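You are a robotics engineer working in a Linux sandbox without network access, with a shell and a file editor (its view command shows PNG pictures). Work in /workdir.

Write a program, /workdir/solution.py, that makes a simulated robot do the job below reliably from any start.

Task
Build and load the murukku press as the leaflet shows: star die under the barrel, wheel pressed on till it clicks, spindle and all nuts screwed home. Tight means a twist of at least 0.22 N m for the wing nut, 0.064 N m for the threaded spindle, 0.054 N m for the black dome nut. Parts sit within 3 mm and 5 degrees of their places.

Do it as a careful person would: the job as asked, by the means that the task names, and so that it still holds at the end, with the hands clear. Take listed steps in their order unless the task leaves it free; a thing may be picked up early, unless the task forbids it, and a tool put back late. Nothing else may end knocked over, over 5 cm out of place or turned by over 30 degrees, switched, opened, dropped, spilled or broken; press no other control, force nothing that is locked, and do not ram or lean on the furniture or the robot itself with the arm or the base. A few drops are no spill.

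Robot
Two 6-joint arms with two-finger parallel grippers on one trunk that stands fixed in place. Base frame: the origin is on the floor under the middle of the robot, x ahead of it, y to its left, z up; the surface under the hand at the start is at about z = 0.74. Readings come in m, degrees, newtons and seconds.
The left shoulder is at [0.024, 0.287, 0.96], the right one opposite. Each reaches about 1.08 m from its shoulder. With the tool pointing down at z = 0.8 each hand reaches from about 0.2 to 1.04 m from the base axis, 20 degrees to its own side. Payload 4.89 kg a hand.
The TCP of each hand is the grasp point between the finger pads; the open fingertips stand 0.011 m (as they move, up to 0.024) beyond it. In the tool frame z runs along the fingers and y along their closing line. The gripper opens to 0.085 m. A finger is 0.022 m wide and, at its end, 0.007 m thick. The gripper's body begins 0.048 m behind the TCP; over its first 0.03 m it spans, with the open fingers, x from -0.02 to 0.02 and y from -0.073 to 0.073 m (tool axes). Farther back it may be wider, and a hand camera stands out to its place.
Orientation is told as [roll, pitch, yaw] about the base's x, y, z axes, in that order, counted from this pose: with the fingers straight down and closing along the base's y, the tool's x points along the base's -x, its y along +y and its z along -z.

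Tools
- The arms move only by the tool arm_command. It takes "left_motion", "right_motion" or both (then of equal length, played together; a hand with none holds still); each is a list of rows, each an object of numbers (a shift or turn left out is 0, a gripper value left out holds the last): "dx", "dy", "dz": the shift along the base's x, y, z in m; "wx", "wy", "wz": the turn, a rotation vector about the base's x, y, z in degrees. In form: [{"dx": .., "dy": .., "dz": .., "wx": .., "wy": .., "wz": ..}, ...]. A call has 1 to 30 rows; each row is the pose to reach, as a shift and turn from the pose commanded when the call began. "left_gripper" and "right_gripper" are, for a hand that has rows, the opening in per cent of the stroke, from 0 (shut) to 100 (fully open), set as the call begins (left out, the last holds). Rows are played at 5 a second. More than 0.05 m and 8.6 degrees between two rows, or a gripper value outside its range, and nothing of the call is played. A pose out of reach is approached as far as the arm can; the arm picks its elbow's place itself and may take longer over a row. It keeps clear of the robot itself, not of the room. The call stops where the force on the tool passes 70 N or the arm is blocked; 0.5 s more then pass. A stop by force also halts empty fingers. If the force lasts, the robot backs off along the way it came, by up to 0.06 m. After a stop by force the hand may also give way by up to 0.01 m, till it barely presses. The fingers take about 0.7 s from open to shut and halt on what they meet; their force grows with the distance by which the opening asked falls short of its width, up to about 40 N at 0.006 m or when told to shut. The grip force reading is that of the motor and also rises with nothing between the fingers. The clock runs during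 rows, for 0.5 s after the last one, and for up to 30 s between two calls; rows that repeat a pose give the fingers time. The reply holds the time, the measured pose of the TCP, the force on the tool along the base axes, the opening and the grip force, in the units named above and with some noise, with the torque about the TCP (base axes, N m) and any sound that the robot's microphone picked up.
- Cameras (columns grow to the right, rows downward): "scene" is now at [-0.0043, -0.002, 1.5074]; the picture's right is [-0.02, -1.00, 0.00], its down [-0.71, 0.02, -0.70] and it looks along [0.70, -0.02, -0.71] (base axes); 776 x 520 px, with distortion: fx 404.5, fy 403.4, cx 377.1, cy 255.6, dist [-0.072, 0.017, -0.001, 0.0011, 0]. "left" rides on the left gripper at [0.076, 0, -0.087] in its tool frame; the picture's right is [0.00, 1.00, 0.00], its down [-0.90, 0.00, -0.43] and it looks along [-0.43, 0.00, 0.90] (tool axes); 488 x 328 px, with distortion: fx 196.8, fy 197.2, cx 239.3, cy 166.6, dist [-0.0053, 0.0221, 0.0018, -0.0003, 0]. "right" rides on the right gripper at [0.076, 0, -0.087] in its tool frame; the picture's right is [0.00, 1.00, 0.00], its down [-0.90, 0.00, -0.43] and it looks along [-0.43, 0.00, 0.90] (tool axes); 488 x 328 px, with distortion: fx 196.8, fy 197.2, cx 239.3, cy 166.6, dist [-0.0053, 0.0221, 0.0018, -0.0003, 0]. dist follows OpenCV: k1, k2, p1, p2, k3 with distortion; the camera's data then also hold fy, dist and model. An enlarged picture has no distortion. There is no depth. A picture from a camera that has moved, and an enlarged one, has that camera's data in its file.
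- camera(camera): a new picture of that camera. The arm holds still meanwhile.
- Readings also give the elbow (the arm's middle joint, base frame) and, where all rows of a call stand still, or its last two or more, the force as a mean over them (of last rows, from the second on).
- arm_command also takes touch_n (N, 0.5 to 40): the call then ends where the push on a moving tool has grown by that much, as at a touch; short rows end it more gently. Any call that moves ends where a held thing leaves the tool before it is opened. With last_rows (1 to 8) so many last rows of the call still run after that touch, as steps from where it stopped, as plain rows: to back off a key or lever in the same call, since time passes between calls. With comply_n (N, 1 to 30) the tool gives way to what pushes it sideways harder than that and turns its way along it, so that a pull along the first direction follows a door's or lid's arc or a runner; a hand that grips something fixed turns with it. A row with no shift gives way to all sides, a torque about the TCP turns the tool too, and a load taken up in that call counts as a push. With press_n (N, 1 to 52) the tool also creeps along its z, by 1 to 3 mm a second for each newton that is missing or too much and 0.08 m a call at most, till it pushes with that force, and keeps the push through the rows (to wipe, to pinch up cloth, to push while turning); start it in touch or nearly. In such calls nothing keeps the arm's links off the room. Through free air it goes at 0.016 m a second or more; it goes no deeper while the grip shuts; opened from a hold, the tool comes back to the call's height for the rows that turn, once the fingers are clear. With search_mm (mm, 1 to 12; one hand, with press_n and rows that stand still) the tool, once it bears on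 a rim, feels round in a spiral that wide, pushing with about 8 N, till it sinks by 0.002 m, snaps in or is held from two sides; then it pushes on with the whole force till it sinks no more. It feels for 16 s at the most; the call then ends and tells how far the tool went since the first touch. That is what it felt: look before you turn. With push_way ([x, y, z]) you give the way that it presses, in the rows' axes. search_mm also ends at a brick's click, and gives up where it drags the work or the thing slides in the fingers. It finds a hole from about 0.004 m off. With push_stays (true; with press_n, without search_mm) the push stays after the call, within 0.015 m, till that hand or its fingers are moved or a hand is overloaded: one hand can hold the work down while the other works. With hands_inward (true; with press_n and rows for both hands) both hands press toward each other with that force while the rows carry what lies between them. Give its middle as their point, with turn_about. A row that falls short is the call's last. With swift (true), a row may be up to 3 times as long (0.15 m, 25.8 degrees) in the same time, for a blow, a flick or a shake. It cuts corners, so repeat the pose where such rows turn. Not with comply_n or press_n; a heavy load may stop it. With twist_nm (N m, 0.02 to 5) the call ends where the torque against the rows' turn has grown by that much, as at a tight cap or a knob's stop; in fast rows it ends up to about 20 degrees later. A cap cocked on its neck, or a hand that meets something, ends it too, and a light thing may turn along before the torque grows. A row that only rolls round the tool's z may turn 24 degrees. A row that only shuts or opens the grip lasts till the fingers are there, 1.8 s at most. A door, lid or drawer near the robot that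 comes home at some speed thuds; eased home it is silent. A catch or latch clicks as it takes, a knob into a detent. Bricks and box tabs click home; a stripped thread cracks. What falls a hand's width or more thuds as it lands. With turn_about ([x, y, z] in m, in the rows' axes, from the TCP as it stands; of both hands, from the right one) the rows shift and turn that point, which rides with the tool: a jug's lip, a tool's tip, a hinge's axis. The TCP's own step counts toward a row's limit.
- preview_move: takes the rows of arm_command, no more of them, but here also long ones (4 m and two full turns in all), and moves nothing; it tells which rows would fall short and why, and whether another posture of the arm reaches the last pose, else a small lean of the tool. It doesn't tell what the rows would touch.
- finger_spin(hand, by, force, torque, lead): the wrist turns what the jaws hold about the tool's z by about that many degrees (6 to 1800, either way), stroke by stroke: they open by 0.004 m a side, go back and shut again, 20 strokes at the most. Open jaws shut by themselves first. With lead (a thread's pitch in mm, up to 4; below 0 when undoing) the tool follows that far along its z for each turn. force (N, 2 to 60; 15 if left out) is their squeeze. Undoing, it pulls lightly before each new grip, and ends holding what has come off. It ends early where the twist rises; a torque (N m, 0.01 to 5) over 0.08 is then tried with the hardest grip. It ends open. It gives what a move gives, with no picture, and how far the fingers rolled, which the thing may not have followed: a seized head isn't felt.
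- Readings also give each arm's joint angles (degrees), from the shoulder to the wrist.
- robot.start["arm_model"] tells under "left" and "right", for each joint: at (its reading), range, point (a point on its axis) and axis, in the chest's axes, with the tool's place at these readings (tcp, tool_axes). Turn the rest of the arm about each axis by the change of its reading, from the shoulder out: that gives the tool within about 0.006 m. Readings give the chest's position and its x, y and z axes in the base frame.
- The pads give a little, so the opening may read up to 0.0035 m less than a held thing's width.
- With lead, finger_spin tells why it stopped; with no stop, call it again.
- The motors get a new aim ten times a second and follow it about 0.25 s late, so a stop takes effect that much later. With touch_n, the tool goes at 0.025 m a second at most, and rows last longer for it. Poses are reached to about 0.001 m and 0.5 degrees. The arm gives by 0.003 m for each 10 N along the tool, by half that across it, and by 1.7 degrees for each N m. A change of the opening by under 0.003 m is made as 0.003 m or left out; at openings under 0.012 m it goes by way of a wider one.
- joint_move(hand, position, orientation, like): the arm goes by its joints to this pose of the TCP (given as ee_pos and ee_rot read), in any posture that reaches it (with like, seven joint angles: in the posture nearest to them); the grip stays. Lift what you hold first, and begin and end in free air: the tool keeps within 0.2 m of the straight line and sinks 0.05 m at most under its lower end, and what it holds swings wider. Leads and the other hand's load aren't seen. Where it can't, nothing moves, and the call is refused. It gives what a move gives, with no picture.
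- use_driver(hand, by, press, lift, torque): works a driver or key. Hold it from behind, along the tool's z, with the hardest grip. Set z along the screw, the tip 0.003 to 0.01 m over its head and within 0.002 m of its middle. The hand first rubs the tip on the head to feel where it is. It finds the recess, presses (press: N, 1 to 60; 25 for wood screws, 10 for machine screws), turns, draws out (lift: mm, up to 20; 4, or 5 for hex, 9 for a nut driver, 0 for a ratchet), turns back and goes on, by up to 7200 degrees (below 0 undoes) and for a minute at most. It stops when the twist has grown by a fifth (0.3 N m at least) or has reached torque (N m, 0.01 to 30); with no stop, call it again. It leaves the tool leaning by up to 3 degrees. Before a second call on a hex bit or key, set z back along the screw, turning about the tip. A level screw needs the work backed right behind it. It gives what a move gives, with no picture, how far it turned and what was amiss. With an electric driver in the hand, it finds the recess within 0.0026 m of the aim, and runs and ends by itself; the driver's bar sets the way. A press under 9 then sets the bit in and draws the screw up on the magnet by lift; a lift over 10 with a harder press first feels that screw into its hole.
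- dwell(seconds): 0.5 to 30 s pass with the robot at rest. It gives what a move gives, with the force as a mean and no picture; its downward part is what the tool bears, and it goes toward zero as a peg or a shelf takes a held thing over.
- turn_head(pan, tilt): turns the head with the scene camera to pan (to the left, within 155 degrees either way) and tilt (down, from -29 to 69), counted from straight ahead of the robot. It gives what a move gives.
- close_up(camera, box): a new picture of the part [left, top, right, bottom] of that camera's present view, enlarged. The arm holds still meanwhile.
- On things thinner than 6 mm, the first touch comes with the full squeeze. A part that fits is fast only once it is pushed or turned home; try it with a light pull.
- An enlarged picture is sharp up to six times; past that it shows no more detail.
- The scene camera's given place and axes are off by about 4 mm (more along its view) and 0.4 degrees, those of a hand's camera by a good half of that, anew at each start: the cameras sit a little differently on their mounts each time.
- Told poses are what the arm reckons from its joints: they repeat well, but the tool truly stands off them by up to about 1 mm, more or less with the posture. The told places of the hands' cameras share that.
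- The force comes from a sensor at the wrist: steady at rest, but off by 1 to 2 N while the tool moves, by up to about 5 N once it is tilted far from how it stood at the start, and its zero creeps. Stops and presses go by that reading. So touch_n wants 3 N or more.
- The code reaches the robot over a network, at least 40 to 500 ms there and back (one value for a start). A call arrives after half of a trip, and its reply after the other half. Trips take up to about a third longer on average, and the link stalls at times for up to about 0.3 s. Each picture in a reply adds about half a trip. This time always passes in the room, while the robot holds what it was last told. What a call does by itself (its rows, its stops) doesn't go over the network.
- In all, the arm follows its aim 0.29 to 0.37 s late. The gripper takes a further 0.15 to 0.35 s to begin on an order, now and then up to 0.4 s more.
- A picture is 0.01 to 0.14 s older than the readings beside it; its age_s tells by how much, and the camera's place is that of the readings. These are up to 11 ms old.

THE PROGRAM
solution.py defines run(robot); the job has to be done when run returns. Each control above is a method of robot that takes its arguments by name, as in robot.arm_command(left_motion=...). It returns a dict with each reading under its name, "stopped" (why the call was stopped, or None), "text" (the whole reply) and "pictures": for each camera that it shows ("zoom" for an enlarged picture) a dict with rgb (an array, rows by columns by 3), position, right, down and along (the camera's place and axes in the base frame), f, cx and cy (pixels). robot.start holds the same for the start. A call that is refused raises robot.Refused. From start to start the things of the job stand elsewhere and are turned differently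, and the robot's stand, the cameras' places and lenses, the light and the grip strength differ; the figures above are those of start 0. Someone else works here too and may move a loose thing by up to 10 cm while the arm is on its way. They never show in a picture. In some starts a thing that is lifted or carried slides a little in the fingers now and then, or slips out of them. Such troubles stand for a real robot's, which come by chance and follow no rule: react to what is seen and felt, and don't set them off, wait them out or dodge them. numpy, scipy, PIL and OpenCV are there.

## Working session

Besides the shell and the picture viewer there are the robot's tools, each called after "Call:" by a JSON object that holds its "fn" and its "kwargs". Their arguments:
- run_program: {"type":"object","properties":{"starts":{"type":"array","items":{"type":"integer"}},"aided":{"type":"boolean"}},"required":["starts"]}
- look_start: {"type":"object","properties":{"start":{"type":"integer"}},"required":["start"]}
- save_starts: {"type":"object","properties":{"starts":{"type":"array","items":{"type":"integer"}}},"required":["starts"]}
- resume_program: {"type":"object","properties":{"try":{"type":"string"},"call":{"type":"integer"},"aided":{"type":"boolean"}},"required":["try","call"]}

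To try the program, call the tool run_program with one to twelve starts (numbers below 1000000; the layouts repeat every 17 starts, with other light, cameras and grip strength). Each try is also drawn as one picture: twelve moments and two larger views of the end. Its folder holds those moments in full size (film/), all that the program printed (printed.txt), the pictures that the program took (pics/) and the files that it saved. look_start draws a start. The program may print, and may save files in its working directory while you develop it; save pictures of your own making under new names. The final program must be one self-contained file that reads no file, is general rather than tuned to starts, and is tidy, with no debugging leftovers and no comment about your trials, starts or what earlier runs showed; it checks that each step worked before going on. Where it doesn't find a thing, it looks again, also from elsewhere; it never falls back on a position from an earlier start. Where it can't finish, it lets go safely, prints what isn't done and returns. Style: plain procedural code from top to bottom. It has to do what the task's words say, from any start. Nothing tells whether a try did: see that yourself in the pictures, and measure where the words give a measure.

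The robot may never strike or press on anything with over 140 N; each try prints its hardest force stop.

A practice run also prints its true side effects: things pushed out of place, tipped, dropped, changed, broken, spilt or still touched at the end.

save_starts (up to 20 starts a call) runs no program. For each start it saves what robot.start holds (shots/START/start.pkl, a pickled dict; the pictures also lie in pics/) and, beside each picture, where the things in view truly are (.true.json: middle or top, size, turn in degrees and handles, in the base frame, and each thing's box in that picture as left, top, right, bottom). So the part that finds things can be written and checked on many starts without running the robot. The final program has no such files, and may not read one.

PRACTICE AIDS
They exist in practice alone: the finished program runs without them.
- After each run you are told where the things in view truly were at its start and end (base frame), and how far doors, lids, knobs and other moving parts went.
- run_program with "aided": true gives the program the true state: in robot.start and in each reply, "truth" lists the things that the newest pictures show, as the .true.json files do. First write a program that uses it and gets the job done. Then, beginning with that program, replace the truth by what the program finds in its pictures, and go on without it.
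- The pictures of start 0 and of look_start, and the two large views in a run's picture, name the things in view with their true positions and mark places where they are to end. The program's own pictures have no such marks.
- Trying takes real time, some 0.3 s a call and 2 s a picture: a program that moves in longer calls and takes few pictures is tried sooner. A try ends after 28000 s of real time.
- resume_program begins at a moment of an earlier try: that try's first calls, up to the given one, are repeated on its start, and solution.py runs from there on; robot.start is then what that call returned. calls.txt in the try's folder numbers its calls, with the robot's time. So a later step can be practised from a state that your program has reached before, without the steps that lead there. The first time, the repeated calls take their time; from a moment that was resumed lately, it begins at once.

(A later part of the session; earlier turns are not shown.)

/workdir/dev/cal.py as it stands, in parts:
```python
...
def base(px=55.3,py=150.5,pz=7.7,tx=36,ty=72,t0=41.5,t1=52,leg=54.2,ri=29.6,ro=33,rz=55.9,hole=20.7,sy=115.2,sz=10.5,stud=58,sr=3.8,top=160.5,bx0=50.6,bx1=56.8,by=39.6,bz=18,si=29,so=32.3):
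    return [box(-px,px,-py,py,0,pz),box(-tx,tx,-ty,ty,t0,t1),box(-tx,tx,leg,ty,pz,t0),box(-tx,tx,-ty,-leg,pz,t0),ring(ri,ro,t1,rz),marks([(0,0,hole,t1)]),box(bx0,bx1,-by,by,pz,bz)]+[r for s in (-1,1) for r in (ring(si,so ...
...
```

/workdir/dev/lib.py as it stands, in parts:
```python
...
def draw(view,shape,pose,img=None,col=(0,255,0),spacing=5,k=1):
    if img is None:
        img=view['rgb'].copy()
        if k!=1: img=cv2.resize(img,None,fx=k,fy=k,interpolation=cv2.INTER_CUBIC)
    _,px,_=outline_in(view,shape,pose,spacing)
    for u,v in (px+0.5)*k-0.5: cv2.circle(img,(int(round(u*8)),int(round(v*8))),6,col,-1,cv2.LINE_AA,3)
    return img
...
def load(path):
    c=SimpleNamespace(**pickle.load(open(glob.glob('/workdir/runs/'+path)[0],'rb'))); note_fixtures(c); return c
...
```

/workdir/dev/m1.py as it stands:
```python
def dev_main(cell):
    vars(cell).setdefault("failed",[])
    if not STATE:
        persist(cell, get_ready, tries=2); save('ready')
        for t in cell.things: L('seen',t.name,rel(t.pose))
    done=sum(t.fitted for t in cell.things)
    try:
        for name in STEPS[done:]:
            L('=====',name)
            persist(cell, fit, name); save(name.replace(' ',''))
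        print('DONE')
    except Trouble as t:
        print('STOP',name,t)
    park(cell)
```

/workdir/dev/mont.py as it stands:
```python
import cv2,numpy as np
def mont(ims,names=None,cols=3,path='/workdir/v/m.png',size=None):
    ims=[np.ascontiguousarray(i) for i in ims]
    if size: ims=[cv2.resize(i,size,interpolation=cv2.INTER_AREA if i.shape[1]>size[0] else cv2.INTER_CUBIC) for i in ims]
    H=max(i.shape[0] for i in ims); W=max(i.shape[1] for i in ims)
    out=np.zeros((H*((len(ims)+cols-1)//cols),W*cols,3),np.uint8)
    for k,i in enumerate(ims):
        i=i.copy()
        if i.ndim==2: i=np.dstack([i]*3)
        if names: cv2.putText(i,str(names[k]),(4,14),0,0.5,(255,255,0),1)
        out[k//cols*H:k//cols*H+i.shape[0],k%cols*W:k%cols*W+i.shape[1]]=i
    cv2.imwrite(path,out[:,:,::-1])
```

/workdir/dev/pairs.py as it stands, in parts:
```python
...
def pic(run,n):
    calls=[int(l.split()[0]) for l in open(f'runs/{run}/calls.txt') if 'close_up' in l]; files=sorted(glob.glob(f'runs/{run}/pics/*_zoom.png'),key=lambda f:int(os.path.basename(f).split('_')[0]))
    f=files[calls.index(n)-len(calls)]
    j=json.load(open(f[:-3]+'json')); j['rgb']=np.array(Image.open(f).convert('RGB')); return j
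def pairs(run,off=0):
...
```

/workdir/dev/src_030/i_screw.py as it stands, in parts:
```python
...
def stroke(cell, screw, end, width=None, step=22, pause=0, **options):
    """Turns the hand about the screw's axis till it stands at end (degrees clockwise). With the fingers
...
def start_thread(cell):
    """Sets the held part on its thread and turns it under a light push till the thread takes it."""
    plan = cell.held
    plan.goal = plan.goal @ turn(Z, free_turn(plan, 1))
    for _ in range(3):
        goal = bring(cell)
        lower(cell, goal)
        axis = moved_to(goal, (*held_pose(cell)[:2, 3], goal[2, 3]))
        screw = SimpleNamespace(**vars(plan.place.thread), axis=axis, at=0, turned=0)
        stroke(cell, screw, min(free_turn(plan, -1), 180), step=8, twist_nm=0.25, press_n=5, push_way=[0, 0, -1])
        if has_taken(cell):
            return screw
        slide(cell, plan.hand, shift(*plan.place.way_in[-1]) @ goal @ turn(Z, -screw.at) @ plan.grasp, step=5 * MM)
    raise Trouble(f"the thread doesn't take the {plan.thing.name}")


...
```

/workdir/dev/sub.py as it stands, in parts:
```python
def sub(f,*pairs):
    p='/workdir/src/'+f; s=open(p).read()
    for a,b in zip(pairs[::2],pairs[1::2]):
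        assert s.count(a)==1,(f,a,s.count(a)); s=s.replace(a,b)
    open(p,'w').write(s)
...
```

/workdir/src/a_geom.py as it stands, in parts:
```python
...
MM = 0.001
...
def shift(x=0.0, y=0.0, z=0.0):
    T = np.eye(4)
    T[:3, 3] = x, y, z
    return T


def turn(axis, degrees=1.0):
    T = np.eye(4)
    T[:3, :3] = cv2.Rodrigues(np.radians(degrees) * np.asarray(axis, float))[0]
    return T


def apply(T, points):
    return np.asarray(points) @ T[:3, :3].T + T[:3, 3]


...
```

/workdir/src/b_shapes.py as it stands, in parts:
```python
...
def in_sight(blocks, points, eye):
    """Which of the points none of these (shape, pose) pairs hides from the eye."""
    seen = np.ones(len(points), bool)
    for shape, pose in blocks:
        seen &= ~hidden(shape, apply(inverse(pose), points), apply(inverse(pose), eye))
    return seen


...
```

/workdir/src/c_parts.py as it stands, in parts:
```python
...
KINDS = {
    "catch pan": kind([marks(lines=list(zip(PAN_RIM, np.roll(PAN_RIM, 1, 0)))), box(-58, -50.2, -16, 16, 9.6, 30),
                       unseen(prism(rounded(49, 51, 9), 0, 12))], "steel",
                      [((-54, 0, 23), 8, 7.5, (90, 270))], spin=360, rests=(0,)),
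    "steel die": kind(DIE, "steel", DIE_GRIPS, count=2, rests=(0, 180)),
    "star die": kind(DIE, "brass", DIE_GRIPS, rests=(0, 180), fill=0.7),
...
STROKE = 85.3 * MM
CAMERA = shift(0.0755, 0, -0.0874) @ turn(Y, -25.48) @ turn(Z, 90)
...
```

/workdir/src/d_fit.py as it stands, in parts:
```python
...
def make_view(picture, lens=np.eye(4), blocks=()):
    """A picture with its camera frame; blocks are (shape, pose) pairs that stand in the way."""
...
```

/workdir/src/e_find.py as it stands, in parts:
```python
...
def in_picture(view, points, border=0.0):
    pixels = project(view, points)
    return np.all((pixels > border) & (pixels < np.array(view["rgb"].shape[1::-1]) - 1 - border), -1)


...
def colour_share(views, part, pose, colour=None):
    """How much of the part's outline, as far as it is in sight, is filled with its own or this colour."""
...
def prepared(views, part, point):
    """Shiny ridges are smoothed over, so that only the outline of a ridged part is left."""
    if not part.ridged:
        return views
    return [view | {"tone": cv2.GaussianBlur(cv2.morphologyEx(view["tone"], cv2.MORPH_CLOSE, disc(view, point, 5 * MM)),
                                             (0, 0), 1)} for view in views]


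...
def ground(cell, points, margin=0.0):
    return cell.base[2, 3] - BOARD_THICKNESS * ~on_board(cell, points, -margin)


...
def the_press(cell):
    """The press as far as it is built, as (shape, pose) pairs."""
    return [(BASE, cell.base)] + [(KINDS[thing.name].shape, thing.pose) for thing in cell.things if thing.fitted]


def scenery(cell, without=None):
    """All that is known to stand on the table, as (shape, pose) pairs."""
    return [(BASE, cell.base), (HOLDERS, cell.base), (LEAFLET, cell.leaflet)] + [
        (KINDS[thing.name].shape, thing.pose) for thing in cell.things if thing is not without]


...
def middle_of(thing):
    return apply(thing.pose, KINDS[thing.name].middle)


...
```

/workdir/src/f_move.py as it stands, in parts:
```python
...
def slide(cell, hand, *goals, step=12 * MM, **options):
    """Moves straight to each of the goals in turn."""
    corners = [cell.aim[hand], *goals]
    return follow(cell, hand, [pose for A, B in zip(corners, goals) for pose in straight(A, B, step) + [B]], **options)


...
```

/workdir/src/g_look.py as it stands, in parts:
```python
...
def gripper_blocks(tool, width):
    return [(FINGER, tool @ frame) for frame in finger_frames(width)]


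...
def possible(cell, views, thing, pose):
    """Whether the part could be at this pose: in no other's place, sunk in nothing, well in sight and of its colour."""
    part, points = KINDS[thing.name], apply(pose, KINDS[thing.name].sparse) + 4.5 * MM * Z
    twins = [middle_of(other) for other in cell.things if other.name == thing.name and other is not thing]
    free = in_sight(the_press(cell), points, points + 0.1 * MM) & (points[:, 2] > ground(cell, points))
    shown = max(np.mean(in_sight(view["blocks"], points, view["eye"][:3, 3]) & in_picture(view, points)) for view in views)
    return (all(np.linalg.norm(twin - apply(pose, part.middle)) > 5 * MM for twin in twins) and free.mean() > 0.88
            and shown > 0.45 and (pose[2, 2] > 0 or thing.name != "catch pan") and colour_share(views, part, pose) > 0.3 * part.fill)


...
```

```bash
cd /workdir; W=240 dev/lg 032_start8 '===== spindle' | head -120
```

```text
[553|1387s] ===== spindle
[558|1398s] locate inspect spindle [ 45.2 -335.6 5.9] tilt 83.6 dir 7 yaw 97 share 0.49 moved 74.5mm 94.4deg 3.6s
[558|1398s] locate inspect spindle [ 45.2 -335.7 5.4] tilt 82.6 dir 7 yaw 97 share 0.49 moved 1.1mm 0.1deg 0.1s
[558|1398s] setdown plan spindle right 2.83 [ 117. -326.5 31.4] tilt 157.4 dir -173 yaw -173 -> [-173.7 210.6 31.5] tilt 157.0 dir -40 yaw -40 part [-118.2 164. 5.3] tilt 83.0 dir 140 yaw -130
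[560|1406s] locate pick spindle [ 44.7 -336. 4.8] tilt 82.6 dir 7 yaw 98 share 0.48 moved 0.7mm 0.2deg 0.0s
[561|1406s] > arm r 12 {'touch_n': 5} [ 116.9 -326.6 31.6] [ 0.1 22.7 7.5] F [-2.2 -1.9 -0.1] T [ 0.21 -0.27 -0.07] w 39.4 0.1 
[562|1409s] > arm r 1 {'gripper': 0.0} [ 117. -326.6 31.6] [ 0.1 22.7 7.5] F [-2.2 -2. 0. ] T [ 0.23 -0.29 -0.08] w 25.7 34.1 
[567|1423s] > arm r 11 {'touch_n': 4} [-173.5 210.8 31.7] [ -0.2 23.1 139.9] F [ 0. -0.9 -0.7] T [ 0.03 -0.07 0.1 ] w 25.7 35.1 stopped in row 11 (right hand): TOUCH
[568|1426s] > arm r 1 {'gripper': 38.281} [-173.5 210.8 31.7] [ -0.2 23.1 139.9] F [-0.3 -0.8 -1.1] T [ 0.03 -0.07 0.1 ] w 32.8 0.0 
[574|1442s] locate inspect spindle [-116. 164.4 7.4] tilt 84.2 dir 139 yaw -131 share 0.59 moved 85.3mm 124.7deg 5.2s
[574|1442s] locate inspect spindle [-115.9 165.2 5.7] tilt 82.6 dir 140 yaw -130 share 0.55 moved 1.0mm 0.6deg 0.1s
[574|1442s] plan left 2.37 [-176.5 216.3 27.7] tilt 122.4 dir -40 yaw -40 -> [-10.4 -6. 220.5] tilt 155.0 dir 30 yaw -150
[576|1454s] locate pick spindle [-116.6 164.7 5.3] tilt 82.6 dir 140 yaw -130 share 0.48 moved 0.8mm 0.0deg 0.1s
[577|1454s] > arm l 12 {'touch_n': 5} [-176.9 215.7 26.8] [ -0.5 57.6 139.6] F [ 0.4 -0.6 0.1] T [ 0.14 0.09 -0.04] w 39.4 0.0 
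[578|1458s] > arm l 1 {'gripper': 0.0} [-176.9 215.8 26.8] [ -0.5 57.6 139.6] F [ 0.3 -0.7 -0.2] T [0.14 0.04 0.01] w 25.7 34.8 
[582|1466s] slid 0.5 0.47 0.47
[582|1466s] base off [ 0.05 -0.01 0.01]
[584|1469s] > arm l 7 {'touch_n': 4} [ 9.2 -6.8 230.6] [ 0. -24.9 140.2] F [-1. -1.2 -0.6] T [ 0.13 -0.14 -0.07] w 25.7 35.1 
[585|1471s] > arm l 5 {'touch_n': 8} [ 9.2 -7.3 219.2] [ -0.2 -24.9 140.3] F [ 0.2 -2.8 4.6] T [ 0.34 0.01 -0.05] w 25.7 35.5 
[586|1473s] > arm l 24 {'twist_nm': 0.25, 'press_n': 5, 'push_way': [0, 0, -1]} [ -8.5 8.4 218. ] [ -0.1 -25.6 -39.9] F [-1.6 0.1 2.7] T [0.05 0.05 0.03] w 25.7 34.9 
[586|1479s] stroke 180 180 [ 0.8 0.3 137.1] tilt 0.5 dir 138 yaw 50 None [0.05, 0.05, 0.03]
[588|1482s] pull [3.3, 3.7]
[591|1486s] > arm l 30 {} [ -8.4 7.4 280.9] [ -1.6 -24.3 -36.6] F [ 0.3 -1.2 -0.4] T [0.19 0.05 0.02] w 0.0 26.7 stopped in row 3 (left hand): the held thing left the tool
[592|1488s] > arm l 1 {'gripper': 38.058} [ -8.5 7.5 281. ] [ -1.6 -24.2 -36.6] F [ 0.1 -1.4 -0.6] T [0.2 0. 0.04] w 32.8 0.1 
[593|1491s] TROUBLE the arm was stopped on its way (stopped in row 3 (left hand): the held thing left the tool; the commanded pose is now the measured one) 
[597|1496s] locate inspect spindle [ 1.2 -0.1 137.1] tilt 0.3 dir -173 yaw -130 share 0.42 moved 140.3mm 69.0deg 3.9s
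[597|1496s] locate fit_tumbled spindle [ 4. 1.1 137.4] tilt 3.0 dir -160 yaw -0 share 0.33 moved 16.9mm 19.8deg 0.5s
[597|1496s] locate fit_tumbled spindle [ 4. 3.8 137.9] tilt 4.3 dir -134 yaw 1 share 0.33 moved 32.3mm 32.5deg 0.4s
[597|1496s] locate fit_tumbled spindle [-22.2 -0.2 204. ] tilt 150.9 dir -5 yaw -0 share 0.13 moved 16.7mm 18.2deg 0.5s
[597|1496s] locate fit_tumbled spindle [ 7. 16.9 235.6] tilt 156.1 dir -51 yaw 3 share 0.17 moved 33.2mm 25.0deg 0.5s
[597|1496s] locate fit_tumbled spindle [ -7. 40.3 239.8] tilt 127.1 dir -46 yaw 14 share 0.25 moved 17.7mm 21.6deg 0.5s
[597|1496s] locate fit_tumbled spindle [ 48.2 3.1 162.5] tilt 35.8 dir 117 yaw 8 share 0.18 moved 35.8mm 28.2deg 0.5s
[597|1496s] locate fit_tumbled spindle [ 4.4 -2.1 138.4] tilt 3.8 dir 158 yaw 0 share 0.32 moved 30.0mm 30.9deg 0.4s
[597|1496s] locate fit_tumbled spindle [ 45.4 -0.6 178.1] tilt 41.5 dir 127 yaw 9 share 0.18 moved 16.6mm 25.0deg 0.5s
[597|1496s] locate fit_tumbled spindle [ -3.5 -2.3 220.8] tilt 171.2 dir 1 yaw -0 share 0.13 moved 22.9mm 24.7deg 0.5s
[597|1496s] locate fit_tumbled spindle [ 6.6 10.7 244.9] tilt 167.9 dir -36 yaw -0 share 0.22 moved 14.5mm 11.8deg 0.5s
[597|1496s] locate fit_tumbled spindle [ 19.8 -3.8 130.8] tilt 16.2 dir 171 yaw -0 share 0.20 moved 14.9mm 30.7deg 0.5s
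[597|1496s] locate fit_tumbled spindle [ 50.7 -24.1 158.7] tilt 35.1 dir 132 yaw 7 share 0.18 moved 6.8mm 14.5deg 0.5s
[597|1496s] locate fit_tumbled spindle [ 45.9 -11.8 171.5] tilt 43.6 dir 122 yaw 5 share 0.17 moved 21.3mm 21.8deg 0.4s
[597|1496s] locate fit_tumbled spindle [ 4.8 55.1 228.7] tilt 115.6 dir -66 yaw 16 share 0.21 moved 34.1mm 29.1deg 0.4s
[597|1496s] locate fit_tumbled spindle [ 6.3 -10. 246. ] tilt 164.7 dir 48 yaw 1 share 0.19 moved 25.1mm 27.8deg 0.4s
[597|1496s] locate fit_tumbled spindle [ 0.4 55.3 233. ] tilt 118.9 dir -61 yaw 13 share 0.22 moved 26.0mm 19.2deg 0.5s
[597|1496s] locate fit_tumbled spindle [ -9.6 40.3 242.4] tilt 127.2 dir -46 yaw 14 share 0.29 moved 19.3mm 20.4deg 0.6s
[620|1565s] press [56. 0. 62.] tilt 0.1 dir -100 yaw -0
[624|1570s] locate inspect spindle [ 50.6 -44.7 3.1] tilt 82.9 dir 96 yaw -174 share 0.09 moved 90.3mm 151.4deg 5.2s
[624|1570s] locate fit_tumbled spindle [ 42.9 -28.6 93. ] tilt 159.5 dir 73 yaw -0 share 0.21 moved 21.9mm 25.3deg 0.4s
[624|1570s] locate fit_tumbled spindle [ 44.9 -40.9 56.9] tilt 130.4 dir 83 yaw -2 share 0.20 moved 25.8mm 23.6deg 0.5s
[624|1570s] locate fit_tumbled spindle [ 45. -41.8 55.6] tilt 126.7 dir 84 yaw -2 share 0.18 moved 17.0mm 14.4deg 0.4s
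[624|1570s] locate fit_tumbled spindle [49.7 45.7 20.9] tilt 64.1 dir -93 yaw -3 share 0.20 moved 22.7mm 21.8deg 0.5s
[624|1570s] locate fit_tumbled spindle [ 44. -34.5 94. ] tilt 157.4 dir 78 yaw -0 share 0.18 moved 24.0mm 27.1deg 0.4s
[624|1570s] locate fit_tumbled spindle [ 43.3 -24.1 104.5] tilt 149.8 dir 70 yaw -4 share 0.15 moved 11.3mm 15.7deg 0.4s
[624|1570s] locate fit_tumbled spindle [ 44. -55.9 91.2] tilt 135.7 dir 87 yaw 1 share 0.24 moved 13.9mm 6.7deg 0.4s
[624|1570s] locate fit_tumbled spindle [ 42.2 -14.8 108.9] tilt 162.8 dir -77 yaw -1 share 0.22 moved 17.3mm 9.8deg 0.5s
[624|1570s] locate fit_tumbled spindle [53.3 8.8 2. ] tilt 27.5 dir -105 yaw -1 share 0.18 moved 31.9mm 32.6deg 0.4s
[624|1570s] locate fit_tumbled spindle [44.6 38.2 12. ] tilt 50.0 dir -97 yaw -2 share 0.18 moved 36.1mm 25.7deg 0.4s
[624|1570s] locate fit_tumbled spindle [45.2 29.7 -8.8] tilt 47.7 dir -97 yaw -2 share 0.19 moved 24.6mm 15.4deg 0.5s
[624|1570s] locate fit_tumbled spindle [ 44.6 -43.3 74. ] tilt 118.2 dir 88 yaw -2 share 0.21 moved 12.7mm 20.9deg 0.4s
[624|1570s] locate fit_tumbled spindle [ 49.1 -16.3 2.1] tilt 6.4 dir -127 yaw -0 share 0.20 moved 21.1mm 16.5deg 0.5s
[624|1570s] locate fit_tumbled spindle [52.6 11.9 20.1] tilt 28.5 dir -105 yaw -3 share 0.18 moved 17.2mm 15.1deg 0.4s
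[624|1570s] locate fit_tumbled spindle [46.4 6.2 40.1] tilt 59.7 dir -91 yaw 1 share 0.16 moved 23.3mm 25.5deg 0.5s
[624|1570s] locate fit_tumbled spindle [ 47.4 -31.9 28.1] tilt 16.1 dir 101 yaw -1 share 0.17 moved 24.6mm 22.2deg 0.4s
[624|1570s] locate fit_tumbled spindle [ 44.1 -53.4 90.8] tilt 137.2 dir 87 yaw 1 share 0.34 moved 15.4mm 18.9deg 0.5s
[624|1570s] press [ 24. -0. 134.] tilt 0.1 dir -100 yaw -0
[628|1591s] locate inspect spindle [ 46.5 -50.1 27.3] tilt 104.0 dir 114 yaw -156 share 0.45 moved 100.8mm 155.6deg 4.2s
[628|1591s] locate fit_tumbled spindle [ 31.2 -26.7 143.2] tilt 169.4 dir 38 yaw -1 share 0.16 moved 18.1mm 16.4deg 0.4s
[628|1591s] locate fit_tumbled spindle [ 30.7 -30.2 140. ] tilt 139.1 dir 78 yaw -3 share 0.17 moved 19.9mm 18.5deg 0.4s
[628|1591s] locate fit_tumbled spindle [ 30.8 -13. 144.7] tilt 162.2 dir -62 yaw 3 share 0.17 moved 23.1mm 34.2deg 0.4s
[628|1591s] locate fit_tumbled spindle [ 30.4 -25.1 148.8] tilt 171.4 dir -6 yaw 1 share 0.15 moved 22.9mm 34.1deg 0.4s
[628|1591s] locate fit_tumbled spindle [ 1.7 -10.8 195.7] tilt 158.9 dir 92 yaw 1 share 0.29 moved 13.0mm 23.0deg 0.4s
[628|1591s] locate fit_tumbled spindle [ 2.6 -1.1 207.4] tilt 174.1 dir -108 yaw -1 share 0.31 moved 12.6mm 15.7deg 0.4s
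[628|1591s] locate fit_tumbled spindle [ 16. -17.6 89.1] tilt 16.2 dir 142 yaw 0 share 0.17 moved 14.5mm 16.3deg 0.5s
[628|1591s] locate fit_tumbled spindle [ 60.4 7. 102.4] tilt 17.3 dir -140 yaw -3 share 0.07 moved 12.0mm 15.3deg 0.4s
[628|1591s] locate fit_tumbled spindle [43.3 13.5 61.5] tilt 28.8 dir -106 yaw -1 share 0.14 moved 35.8mm 31.8deg 0.5s
[628|1591s] locate fit_tumbled spindle [33.2 33. 69.6] tilt 36.6 dir -101 yaw -2 share 0.18 moved 28.3mm 17.8deg 0.4s
[628|1591s] locate fit_tumbled spindle [ 35.1 -38.8 57. ] tilt 29.2 dir 105 yaw 3 share 0.15 moved 30.2mm 17.2deg 0.5s
[628|1591s] locate fit_tumbled spindle [ 31.7 -32. 73.7] tilt 10.2 dir 139 yaw 2 share 0.08 moved 24.9mm 23.4deg 0.5s
[628|1591s] locate fit_tumbled spindle [-0.7 2.3 92.8] tilt 6.5 dir -76 yaw 1 share 0.15 moved 24.7mm 21.9deg 0.4s
[628|1591s] locate fit_tumbled spindle [ -2.1 -11. 100.9] tilt 5.8 dir 62 yaw -1 share 0.19 moved 33.5mm 32.4deg 0.4s
[628|1591s] locate fit_tumbled spindle [ 2. 4.5 168.3] tilt 157.2 dir -50 yaw 1 share 0.12 moved 15.0mm 16.1deg 0.5s
[628|1591s] locate fit_tumbled spindle [ 43.9 -21.7 189.7] tilt 160.0 dir 67 yaw -1 share 0.08 moved 2.6mm 9.9deg 0.5s
[628|1591s] locate fit_tumbled spindle [45.3 19.9 67.1] tilt 30.5 dir -134 yaw -10 share 0.34 moved 1.8mm 1.1deg 0.5s
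[628|1591s] press [76. 8. 6.] tilt 0.1 dir -100 yaw -0
[632|1613s] locate inspect spindle [115.9 3.3 20. ] tilt 95.5 dir -180 yaw -90 share 0.21 moved 65.8mm 91.6deg 5.5s
[632|1613s] locate fit_tumbled spindle [ 50.4 -26.8 80.3] tilt 160.9 dir 90 yaw 1 share 0.23 moved 25.6mm 22.7deg 0.4s
[632|1613s] locate fit_tumbled spindle [ 50.6 -28.7 46.5] tilt 129.6 dir 90 yaw 3 share 0.23 moved 10.3mm 7.4deg 0.5s
[632|1613s] locate fit_tumbled spindle [ 53.9 -39. 94.5] tilt 154.0 dir 89 yaw 3 share 0.15 moved 12.6mm 14.7deg 0.5s
[632|1613s] locate fit_tumbled spindle [ 48.4 -43.7 20.7] tilt 120.6 dir 88 yaw 4 share 0.20 moved 10.3mm 0.4deg 0.4s
[632|1613s] locate fit_tumbled spindle [ 50.4 -26.8 80.3] tilt 160.9 dir 90 yaw 1 share 0.23 moved 25.6mm 22.7deg 0.4s
[632|1613s] locate fit_tumbled spindle [ 50.6 -28.7 46.5] tilt 129.6 dir 90 yaw 3 share 0.23 moved 10.3mm 7.4deg 0.5s
[632|1613s] locate fit_tumbled spindle [ 53.9 -39. 94.5] tilt 154.0 dir 89 yaw 3 share 0.15 moved 12.6mm 14.7deg 0.5s
[632|1613s] locate fit_tumbled spindle [ 48.4 -43.9 21.6] tilt 114.2 dir 89 yaw 3 share 0.23 moved 12.3mm 6.5deg 0.4s
[632|1613s] locate fit_tumbled spindle [58. 5. -4.] tilt 25.7 dir -89 yaw 1 share 0.13 moved 23.9mm 35.2deg 0.5s
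[632|1613s] locate fit_tumbled spindle [ 58. 47.2 -11.6] tilt 52.9 dir -91 yaw 2 share 0.14 moved 21.8mm 22.1deg 0.5s
[632|1613s] locate fit_tumbled spindle [ 44.9 -15.7 10.7] tilt 13.7 dir -117 yaw -1 share 0.12 moved 29.3mm 22.1deg 0.5s
[632|1613s] locate fit_tumbled spindle [48.4 55.8 15. ] tilt 91.5 dir -100 yaw -10 share 0.04 moved 41.8mm 32.3deg 0.4s
[632|1613s] locate fit_tumbled spindle [58. 5. -4.] tilt 25.7 dir -89 yaw 1 share 0.13 moved 23.9mm 35.2deg 0.4s
[632|1613s] locate fit_tumbled spindle [ 58. 47.2 -11.6] tilt 52.9 dir -91 yaw 2 share 0.14 moved 21.8mm 22.1deg 0.5s
[632|1613s] locate fit_tumbled spindle [ 44.9 -15.7 10.7] tilt 13.7 dir -117 yaw -1 share 0.12 moved 29.3mm 22.1deg 0.5s
[632|1613s] locate fit_tumbled spindle [46.2 48.7 -6.1] tilt 61.0 dir -99 yaw -3 share 0.13 moved 30.1mm 21.6deg 0.4s
[632|1613s] locate fit_tumbled spindle [ 53.9 -37.3 93.9] tilt 153.9 dir 90 yaw 3 share 0.25 moved 15.6mm 19.6deg 0.6s
[666|1710s] TROUBLE the spindle isn't to be found 
[666|1710s] FAILED spindle the spindle isn't to be found
```

```bash
cd /workdir; python3 - <<'EOF'
import json
for l in open('runs/032_start8/moves.txt'):
    n,j=l.split(' ',1)
    if 585<=int(n)<=591:
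        a,r=json.loads(j)
        print(n,len(a['left_motion']),a['left_motion'][-1],r['left_ee_pos'],r['left_ee_rot'],[x for x in r['text'].split('\n') if x.startswith(('left_force','left_torque','left_width','left_grasp','stopped'))])
EOF
grep -h "pull" runs/0{27,28,29,30,32}*/log.txt | awk '{print $3,$4}' | tr '\n' ' '; cat dev/pairs.py | head -40; cat dev/fev.py
```

```text
585 5 {'dx': 0.0, 'dy': 0.0, 'dz': -0.014067554728312004, 'wx': 0.0, 'wy': 0.0, 'wz': 0.0} [0.7151, 0.0427, 0.9721] [-0.2, -24.9, 140.3] ['left_force: [0.2, -2.8, 4.6]', 'left_torque: [0.34, 0.01, -0.05]', 'left_width: 0.0257', 'left_grasp_force: 35.5']
586 24 {'dx': -0.01686986911995536, 'dy': 0.014613413934009771, 'dz': 0.002550412249053613, 'wx': -0.048495912178278686, 'wy': -0.26793520110476604, 'wz': -179.99979405231136} [0.6974, 0.0584, 0.9709] [-0.1, -25.6, -39.9] ['left_force: [-1.6, 0.1, 2.7]', 'left_torque: [0.05, 0.05, 0.03]', 'left_width: 0.0257', 'left_grasp_force: 34.9']
587 4 {'dx': -0.00047757636390721725, 'dy': 0.0008498990257773259, 'dz': 0.0022999999999999687, 'wx': -0.33490651054206805, 'wy': -0.37684930932873645, 'wz': -0.012111178328501978} [0.6975, 0.0584, 0.971] [-0.1, -25.5, -39.9] ['left_force: [-0.1, -1.0, -3.3]', 'left_torque: [0.16, 0.03, 0.01]', 'left_width: 0.0257', 'left_grasp_force: 34.9']
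588 4 {'dx': 0.0, 'dy': 0.0, 'dz': 0.0024999999999999467, 'wx': 0.0, 'wy': 0.0, 'wz': 0.0} [0.6973, 0.0582, 0.9731] [-0.1, -25.5, -39.9] ['left_force: [-0.1, -0.6, -3.7]', 'left_torque: [0.14, 0.07, -0.01]', 'left_width: 0.0257', 'left_grasp_force: 34.8']
589 2 {'dx': 0.0, 'dy': 0.0, 'dz': -0.0032999999999999696, 'wx': 0.0, 'wy': 0.0, 'wz': 0.0} [0.6975, 0.0583, 0.971] [-0.1, -25.6, -39.9] ['left_force: [-0.2, -0.6, -2.0]', 'left_torque: [0.15, 0.1, 0.0]', 'left_width: 0.0257', 'left_grasp_force: 34.6']
590 7 {'dx': -0.00020671682242001665, 'dy': -0.0007666228250616941, 'dz': 0.027993461674398423, 'wx': 0.33494526945967945, 'wy': 0.3767926718983162, 'wz': -0.0007277244509531762} [0.6969, 0.0577, 1.0025] [-0.1, -25.0, -39.9] ['left_force: [-0.4, -0.3, -14.0]', 'left_torque: [0.28, 0.21, -0.02]', 'left_width: 0.0097', 'left_grasp_force: 34.5']
591 30 {'dx': -0.007186396560469599, 'dy': -0.014058184376847936, 'dz': 0.03500710011791053, 'wx': 0.7585995330014549, 'wy': 6.1494850057466754, 'wz': 173.2074335540547} [0.6975, 0.0574, 1.0338] [-1.6, -24.3, -36.6] ['left_force: [0.3, -1.2, -0.4]', 'left_torque: [0.19, 0.05, 0.02]', 'left_width: 0.0', 'left_grasp_force: 26.7', 'stopped in row 3 (left hand): the held thing left the tool; the commanded pose is now the measured one']
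[-0.7, 8.1] [-1.0, 7.7] [-0.9, 5.0] [-2.8, 5.2] [-1.4, 7.9] [-2.3, 4.3] [-0.5, 5.2] [0.4, 5.8] [1.2, 7.3] [-0.3, 5.6] [3.1, 8.8] [-0.2, 5.6] [3.7, 10.7] [-1.6, 7.3] [-0.1, 5.7] [-0.6, 7.9] [2.3, 9.0] [-0.7, 5.1] [-0.2, 5.5] [-1.0, 2.4] [-0.7, 4.9] [0.1, 3.4] [-0.3, 3.2] [0.2, 6.3] [0.9, 6.9] [3.3, 3.7] exec(open('/workdir/dev/lib.py').read())
import re,os
from PIL import Image
def pic(run,n):
    calls=[int(l.split()[0]) for l in open(f'runs/{run}/calls.txt') if 'close_up' in l]; files=sorted(glob.glob(f'runs/{run}/pics/*_zoom.png'),key=lambda f:int(os.path.basename(f).split('_')[0]))
    f=files[calls.index(n)-len(calls)]
    j=json.load(open(f[:-3]+'json')); j['rgb']=np.array(Image.open(f).convert('RGB')); return j
def pairs(run,off=0):
    st=sorted(glob.glob(f'runs/{run}/state_*.pkl'))[0]; c=SimpleNamespace(**pickle.load(open(st,'rb'))); last=None; hand='left'; w=0
    for l in open(f'runs/{run}/log.txt'):
        m=re.search(r'> arm ([lr]) .* w ([\d.]+)',l)
        if m: hand={'l':'left','r':'right'}[m[1]]; w=float(m[2])*MM
        m=re.match(r'\[(\d+)\|.*locate in_fingers (.*?) \[(.*?)\] tilt (\S+) dir (\S+) yaw (\S+)',l)
        if m:
            n=int(m[1])+off; name=m[2].replace('die','steel die') if m[2]=='die' else m[2]
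            p=np.array(m[3].split(),float); tilt,d,yaw=map(float,m.groups()[3:6])
            z=(turn(Z,d)@turn(Y,tilt))[:3,2]; h=turn(Z,yaw)[:3,0]; side=np.cross(Z,h); x=unit(np.cross(side,z)); x*=np.sign(x@h)
            T=shift(*p*MM); T[:3,:3]=np.c_[x,np.cross(z,x),z]
            v=make_view(pic(run,n),c.lens[hand]); tool=v['eye']@inverse(CAMERA@c.lens[hand]); v['blocks']=gripper_blocks(tool,w)
            prev=last; last=(name,v,c.base@T,tool,n)
        if ' slid ' in l and prev and prev[0]==last[0]: yield prev,last,l
def offset(before,after,shape,pose,point):
    scale=max(0.3*MM/pixel_size(before,point),1)
    mask=cv2.dilate(covered(before,[(shape,pose)]),disc(before,point,2*MM))>cv2.dilate(covered(before,before['blocks']),disc(before,point,3*MM))
    k=after['f']/before['f']; M=np.c_[np.eye(2)*k,after['centre']-k*before['centre']]
    after=after|{'tone':cv2.warpAffine(after['tone'],M,before['rgb'].shape[1::-1],flags=cv2.WARP_INVERSE_MAP|cv2.INTER_LINEAR,borderMode=cv2.BORDER_REPLICATE)}
    a,b=edge_field(before,scale),edge_field(after,scale)
    a*=cv2.resize(mask.astype(np.float32),a.shape[1::-1])[...,None]
    R=15; s=cv2.matchTemplate(np.pad(b,((R,R),(R,R),(0,0))),a,cv2.TM_CCORR)/np.sum(a*a)
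    i=np.unravel_index(s.argmax(),s.shape)
    return (np.array(i[::-1])-R)*scale*pixel_size(before,point)/MM,s.max(),s[R,R]
if __name__=='__main__':
  for run,off in (('018_start3',0),('018_start5',0),('018_start7',0),('026_start3',int(sys.argv[1]) if len(sys.argv)>1 else 0)):
    for A,B,l in pairs(run,off):
        o,m,z=offset(A[1],B[1],KINDS[A[0]].shape,A[2],A[3][:3,3])
        print(run,A[0],A[4],o.round(1),f'{m:.2f} {z:.2f}',l.split('slid')[1].strip()[:28])
"fev.py [patterns]: inspect on the saved pictures of fallen parts"
exec(open('/workdir/dev/lib.py').read())
from multiprocessing import Pool
import os
cv2.setNumThreads(1)
def one(f):
    global views_of,fit_tumbled
    d=pickle.load(open(f,'rb')); c=SimpleNamespace(**d['cell']); n=d['name']; part=KINDS[n]; tr=d['truth']
    loosed=[t for t in c.things if t.name==n and not t.fitted]; c.things=[t for t in c.things if not any(t is x for x in loosed)]
    th=loose(n,shift(*d['mid']-part.middle)); th.pose=shift(z=max(0,c.base[2,3]-0.005-d['mid'][2]))@th.pose
    vs=prepared([v|{'blocks':v['blocks']+scenery(c)} for v in reviews(d['views'])],part,d['mid']); views_of=lambda *a: vs
    t0=time.time(); ok=inspect(c,th); R=lambda p:(apply(inverse(c.base),p)*1000).round(0)
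    good=ok and tr and np.linalg.norm(middle_of(th)-tr['centre'])<0.004 and min(abs(angle(th.pose[:3,2],Z)-x) for x in ([tr['tilt'],180-tr['tilt']] if part.either_way else [tr['tilt']]))<6
    near=tr and np.linalg.norm(d['mid']-tr['centre'])<0.05
    return f"{os.path.basename(f)[:-4]} {n} {'ok' if good else 'WRONG' if ok else 'MISSED' if near else 'none'} {time.time()-t0:.0f}s guess {R(d['mid'])} "+(f"fit {R(middle_of(th))} tilt {angle(th.pose[:3,2],Z):.0f} sh {agreement(vs,part.shape,th.pose)[1]:.2f} " if ok else '')+(f"true {R(tr['centre'])} {tr['tilt']}" if tr else ''),[(draw(v,part.shape,th.pose,spacing=7) if ok else v['rgb'],os.path.basename(f)) for v in vs] if not good and (ok or near) else []
F=[f for f in sorted(glob.glob('/workdir/dev/fall/*.pkl')) if len(sys.argv)<2 or any(p in f for p in sys.argv[1:])]; A=[]
with Pool(2) as P:
    for t,ims in P.imap(one,F): print(t,flush=True); A+=ims
if A: mont([i for i,n in A[:24]],[n for i,n in A[:24]],cols=4,size=(400,268))
```

```bash
cd /workdir; cat dev/lib.py; grep -n "59[3-8] " runs/032_start8/calls.txt | cut -c1-150; ls runs/032_start8/state_*; for r in runs/0{27,28,29,30,32}*/log.txt; do awk -v r=$r '/=====/{n=$3" "$4} /pull/{print r,n,$3,$4}' $r; done | grep -v "wing"
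```

```text
import sys,glob,pickle,json,time
sys.path.insert(0,'/workdir/dev')
from mont import mont
for _f in sorted(glob.glob('/workdir/src/*.py')): exec(compile(open(_f).read(),_f,'exec'))
np.set_printoptions(precision=4,suppress=True,linewidth=170)
def draw(view,shape,pose,img=None,col=(0,255,0),spacing=5,k=1):
    if img is None:
        img=view['rgb'].copy()
        if k!=1: img=cv2.resize(img,None,fx=k,fy=k,interpolation=cv2.INTER_CUBIC)
    _,px,_=outline_in(view,shape,pose,spacing)
    for u,v in (px+0.5)*k-0.5: cv2.circle(img,(int(round(u*8)),int(round(v*8))),6,col,-1,cv2.LINE_AA,3)
    return img
def rect(view,T,x0,x1,y0,y1,res=0.1,grid=5):
    xs=np.arange(x0,x1,res); ys=np.arange(y1,y0,-res)
    P=np.stack(np.broadcast_arrays(xs[None,:],ys[:,None],0*xs[None,:]),-1)*MM
    im=sample(view['rgb'],project(view,apply(T,P))).copy()
    ov=im.copy()
    for x in range(int(np.ceil(x0/grid))*grid,int(x1),grid):
        u=int((x-x0)/res); cv2.line(ov,(u,0),(u,im.shape[0]),(0,255,255),1); cv2.putText(im,str(x),(u+1,im.shape[0]-3),0,0.35,(255,255,0),1); cv2.putText(ov,str(x),(u+1,im.shape[0]-3),0,0.35,(255,255,0),1)
    for y in range(int(np.ceil(y0/grid))*grid,int(y1),grid):
        v=int((y1-y)/res); cv2.line(ov,(0,v),(im.shape[1],v),(0,255,255),1); cv2.putText(im,str(y),(1,v-2),0,0.35,(255,255,0),1); cv2.putText(ov,str(y),(1,v-2),0,0.35,(255,255,0),1)
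    return cv2.addWeighted(im,0.7,ov,0.3,0)
from scipy.spatial import cKDTree
def measure(fn,p0,items,free=None,reaches=(5,4,3,2,2,2),spread=[2,2,2,2,2,5],damp=1.0):
    "items: list of [views,pose]; joint fit of dims and poses"
    p=dict(p0); free=free or list(p)
    for reach in reaches:
        S=fn(**p); V=[fn(**dict(p,**{k:p[k]+0.02})) for k in free]; n=len(free)
        A=np.eye(n)*damp; b=np.zeros(n); keep=[]
        for it in items:
            Ap=np.diag(np.r_[np.zeros(n),1/np.array(spread,float)**2]); bp=np.zeros(n+6)
            for v in it[0]:
                pts,px,nr=outline_in(v,S,it[1],4)
                if len(pts)<8: continue
                miss,clear=nearest_edges(v,px,nr,reach); J=[]
                for s in V:
                    q,qx,_=outline_in(v,s,it[1],4); dd,i=cKDTree(q).query(pts); j=np.sum((qx[i]-px)*nr,1)/0.02
                    j[dd>0.06*MM]=0; J.append(j)
                for e in np.eye(6): J.append(np.sum((project(v,apply(it[1]@nudge(0.01*e),pts))-px)*nr,1)/0.01)
                J=np.array(J).T; w=clear/(1+(miss/(0.5*reach))**2)**2/reach**2
                Ap+=J.T@(J*w[:,None]); bp+=J.T@(w*miss)
            D=np.linalg.inv(Ap[n:,n:]); A+=Ap[:n,:n]-Ap[:n,n:]@D@Ap[n:,:n]; b+=bp[:n]-Ap[:n,n:]@D@bp[n:]; keep.append((D,Ap,bp))
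        x=np.linalg.solve(A,b)
        for k,dx in zip(free,x): p[k]+=dx
        for it,(D,Ap,bp) in zip(items,keep): it[1]=it[1]@nudge(D@(bp[n:]-Ap[n:,:n]@x))
    print({k:round(float(v),2) for k,v in p.items()}); return p
DATA={0:'006_start0',**{s:f'007_start{s}' for s in (1,2,3,4,5,7,8,10)}}
def data(s): return pickle.load(open(f'/workdir/runs/{DATA[s]}/data.pkl','rb'))
def L(*a): print(*a)
def load(path):
    c=SimpleNamespace(**pickle.load(open(glob.glob('/workdir/runs/'+path)[0],'rb'))); note_fixtures(c); return c
def rel(c,T):
    R=inverse(c.base)@T
    return f"{(R[:3,3]*1000).round(1)} tilt {angle(R[:3,2],Z):.1f} dir {heading(R[:3,2]):.0f} yaw {heading(R[:3,0]):.0f}"
TN={'catch pan':'catch pan','brass star die':'star die','spare steel die':'steel die','brass barrel':'barrel','dough log':'dough','piston':'piston','green bridge bar':'bridge','pillar sleeve':'sleeve','thick washer':'washer','wing nut':'wing nut','threaded spindle':'spindle','red hand wheel':'wheel','black dome nut':'dome nut'}
def truths(run):
    out=[]
    for n,T in pickle.load(open(f'/workdir/runs/{run}/truth.pkl','rb')).items():
        for t in (T['things'] if isinstance(T,dict) else T):
            if t['name'] in TN and not any(np.linalg.norm(np.array(t['centre'])-o[1])<0.004 for o in out): out.append((TN[t['name']],np.array(t['centre']),t))
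    return out
def rec(run): return pickle.load(open(f'/workdir/runs/{run}/rec.pkl','rb'))
def reviews(vs): return [make_view({'rgb':v['rgb'],'f':v['f'],'cx':v['centre'][0],'cy':v['centre'][1],'position':v['eye'][:3,3],'right':v['eye'][:3,0],'down':v['eye'][:3,1],'along':v['eye'][:3,2]},blocks=v['blocks']) for v in vs]
NEW=(6,9,11,12,13,14,15,16)
def dset(s):
    d=pickle.load(open(f'/workdir/dev/set/{s}.pkl','rb')); c=SimpleNamespace(base=d['base'],leaflet=d['leaflet'],things=[],mistaken=[],failed=[],held=None); note_fixtures(c); return c,d
593:593 1491.1 s arm_command
594:594 1493.7 s arm_command
595:595 1493.9 s close_up
596:596 1495.7 s arm_command
597:597 1495.9 s close_up
598:598 1516.4 s arm_command
runs/032_start8/state_0040_ready.pkl
runs/032_start8/state_0065_catchpan.pkl
runs/032_start8/state_0088_steeldie.pkl
runs/032_start8/state_0109_steeldie.pkl
runs/032_start8/state_0166_stardie.pkl
runs/032_start8/state_0186_barrel.pkl
runs/032_start8/state_0207_dough.pkl
runs/032_start8/state_0228_piston.pkl
runs/032_start8/state_0251_sleeve.pkl
runs/032_start8/state_0279_sleeve.pkl
runs/032_start8/state_0423_bridge.pkl
runs/032_start8/state_0446_washer.pkl
runs/032_start8/state_0468_washer.pkl
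runs/032_start8/state_0502_wingnut.pkl
runs/032_start8/state_0553_wingnut.pkl
runs/027_start7/log.txt spindle  [-1.4, 7.9]
runs/027_start7/log.txt dome nut [-2.3, 4.3]
runs/029_start39/log.txt spindle  [1.2, 7.3]
runs/029_start39/log.txt dome nut [-0.3, 5.6]
runs/029_start43/log.txt spindle  [3.7, 10.7]
runs/029_start43/log.txt dome nut [-1.6, 7.3]
runs/029_start45/log.txt spindle  [2.3, 9.0]
runs/029_start45/log.txt dome nut [-0.7, 5.1]
runs/032_start13/log.txt spindle  [0.1, 3.4]
runs/032_start13/log.txt dome nut [-0.3, 3.2]
runs/032_start8/log.txt spindle  [3.3, 3.7]
```

```bash
cd /workdir; cat > /tmp/p.py <<'EOF'
exec(open('/workdir/dev/pairs.py').read().split("def pairs")[0])
c=load('032_start8/state_0553*'); 
sp=[t for t in c.things if t.name=='spindle'][0]; part=KINDS['spindle']
pose=c.base@shift(0.0012,-0.0001,0.1371); sp.pose=pose
vs=[]
for n in (595,597):
    v=make_view(pic('032_start8',n),c.lens['left']); tool=v['eye']@inverse(CAMERA@c.lens['left']); v['blocks']=gripper_blocks(tool,STROKE)+scenery(c,sp); vs.append(v)
vs=prepared(vs,part,middle_of(sp))
points=apply(pose,part.sparse)+4.5*MM*Z
free = in_sight(the_press(c), points, points + 0.1 * MM) & (points[:, 2] > ground(c, points))
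shown = max(np.mean(in_sight(view["blocks"], points, view["eye"][:3, 3]) & in_picture(view, points)) for view in vs)
print(free.mean(),shown,colour_share(vs,part,pose),part.fill)
mont([draw(v,part.shape,pose) for v in vs],['a','b'],cols=2,size=(488,328))
EOF
python3 /tmp/p.py
```

```text
0.864963503649635 0.864963503649635 0.9587679469873605 0.75
```

```bash
cd /workdir; cat > /tmp/e.py <<'EOF'
exec(open('/workdir/dev/sub.py').read())
sub('g_look.py','free.mean() > 0.88','free.mean() > 0.83')
sub('i_screw.py','''        slide(cell, plan.hand, shift(*plan.place.way_in[-1]) @ goal @ turn(Z, -screw.at) @ plan.grasp, step=5 * MM)
''','''        stroke(cell, screw, 0)
        slide(cell, plan.hand, shift(*plan.place.way_in[-1]) @ goal @ plan.grasp, step=5 * MM)
''')
EOF
python3 /tmp/e.py; python3 dev/build.py dev/m1.py; cp -r src dev/src_033
```

```text
2068 lines
```

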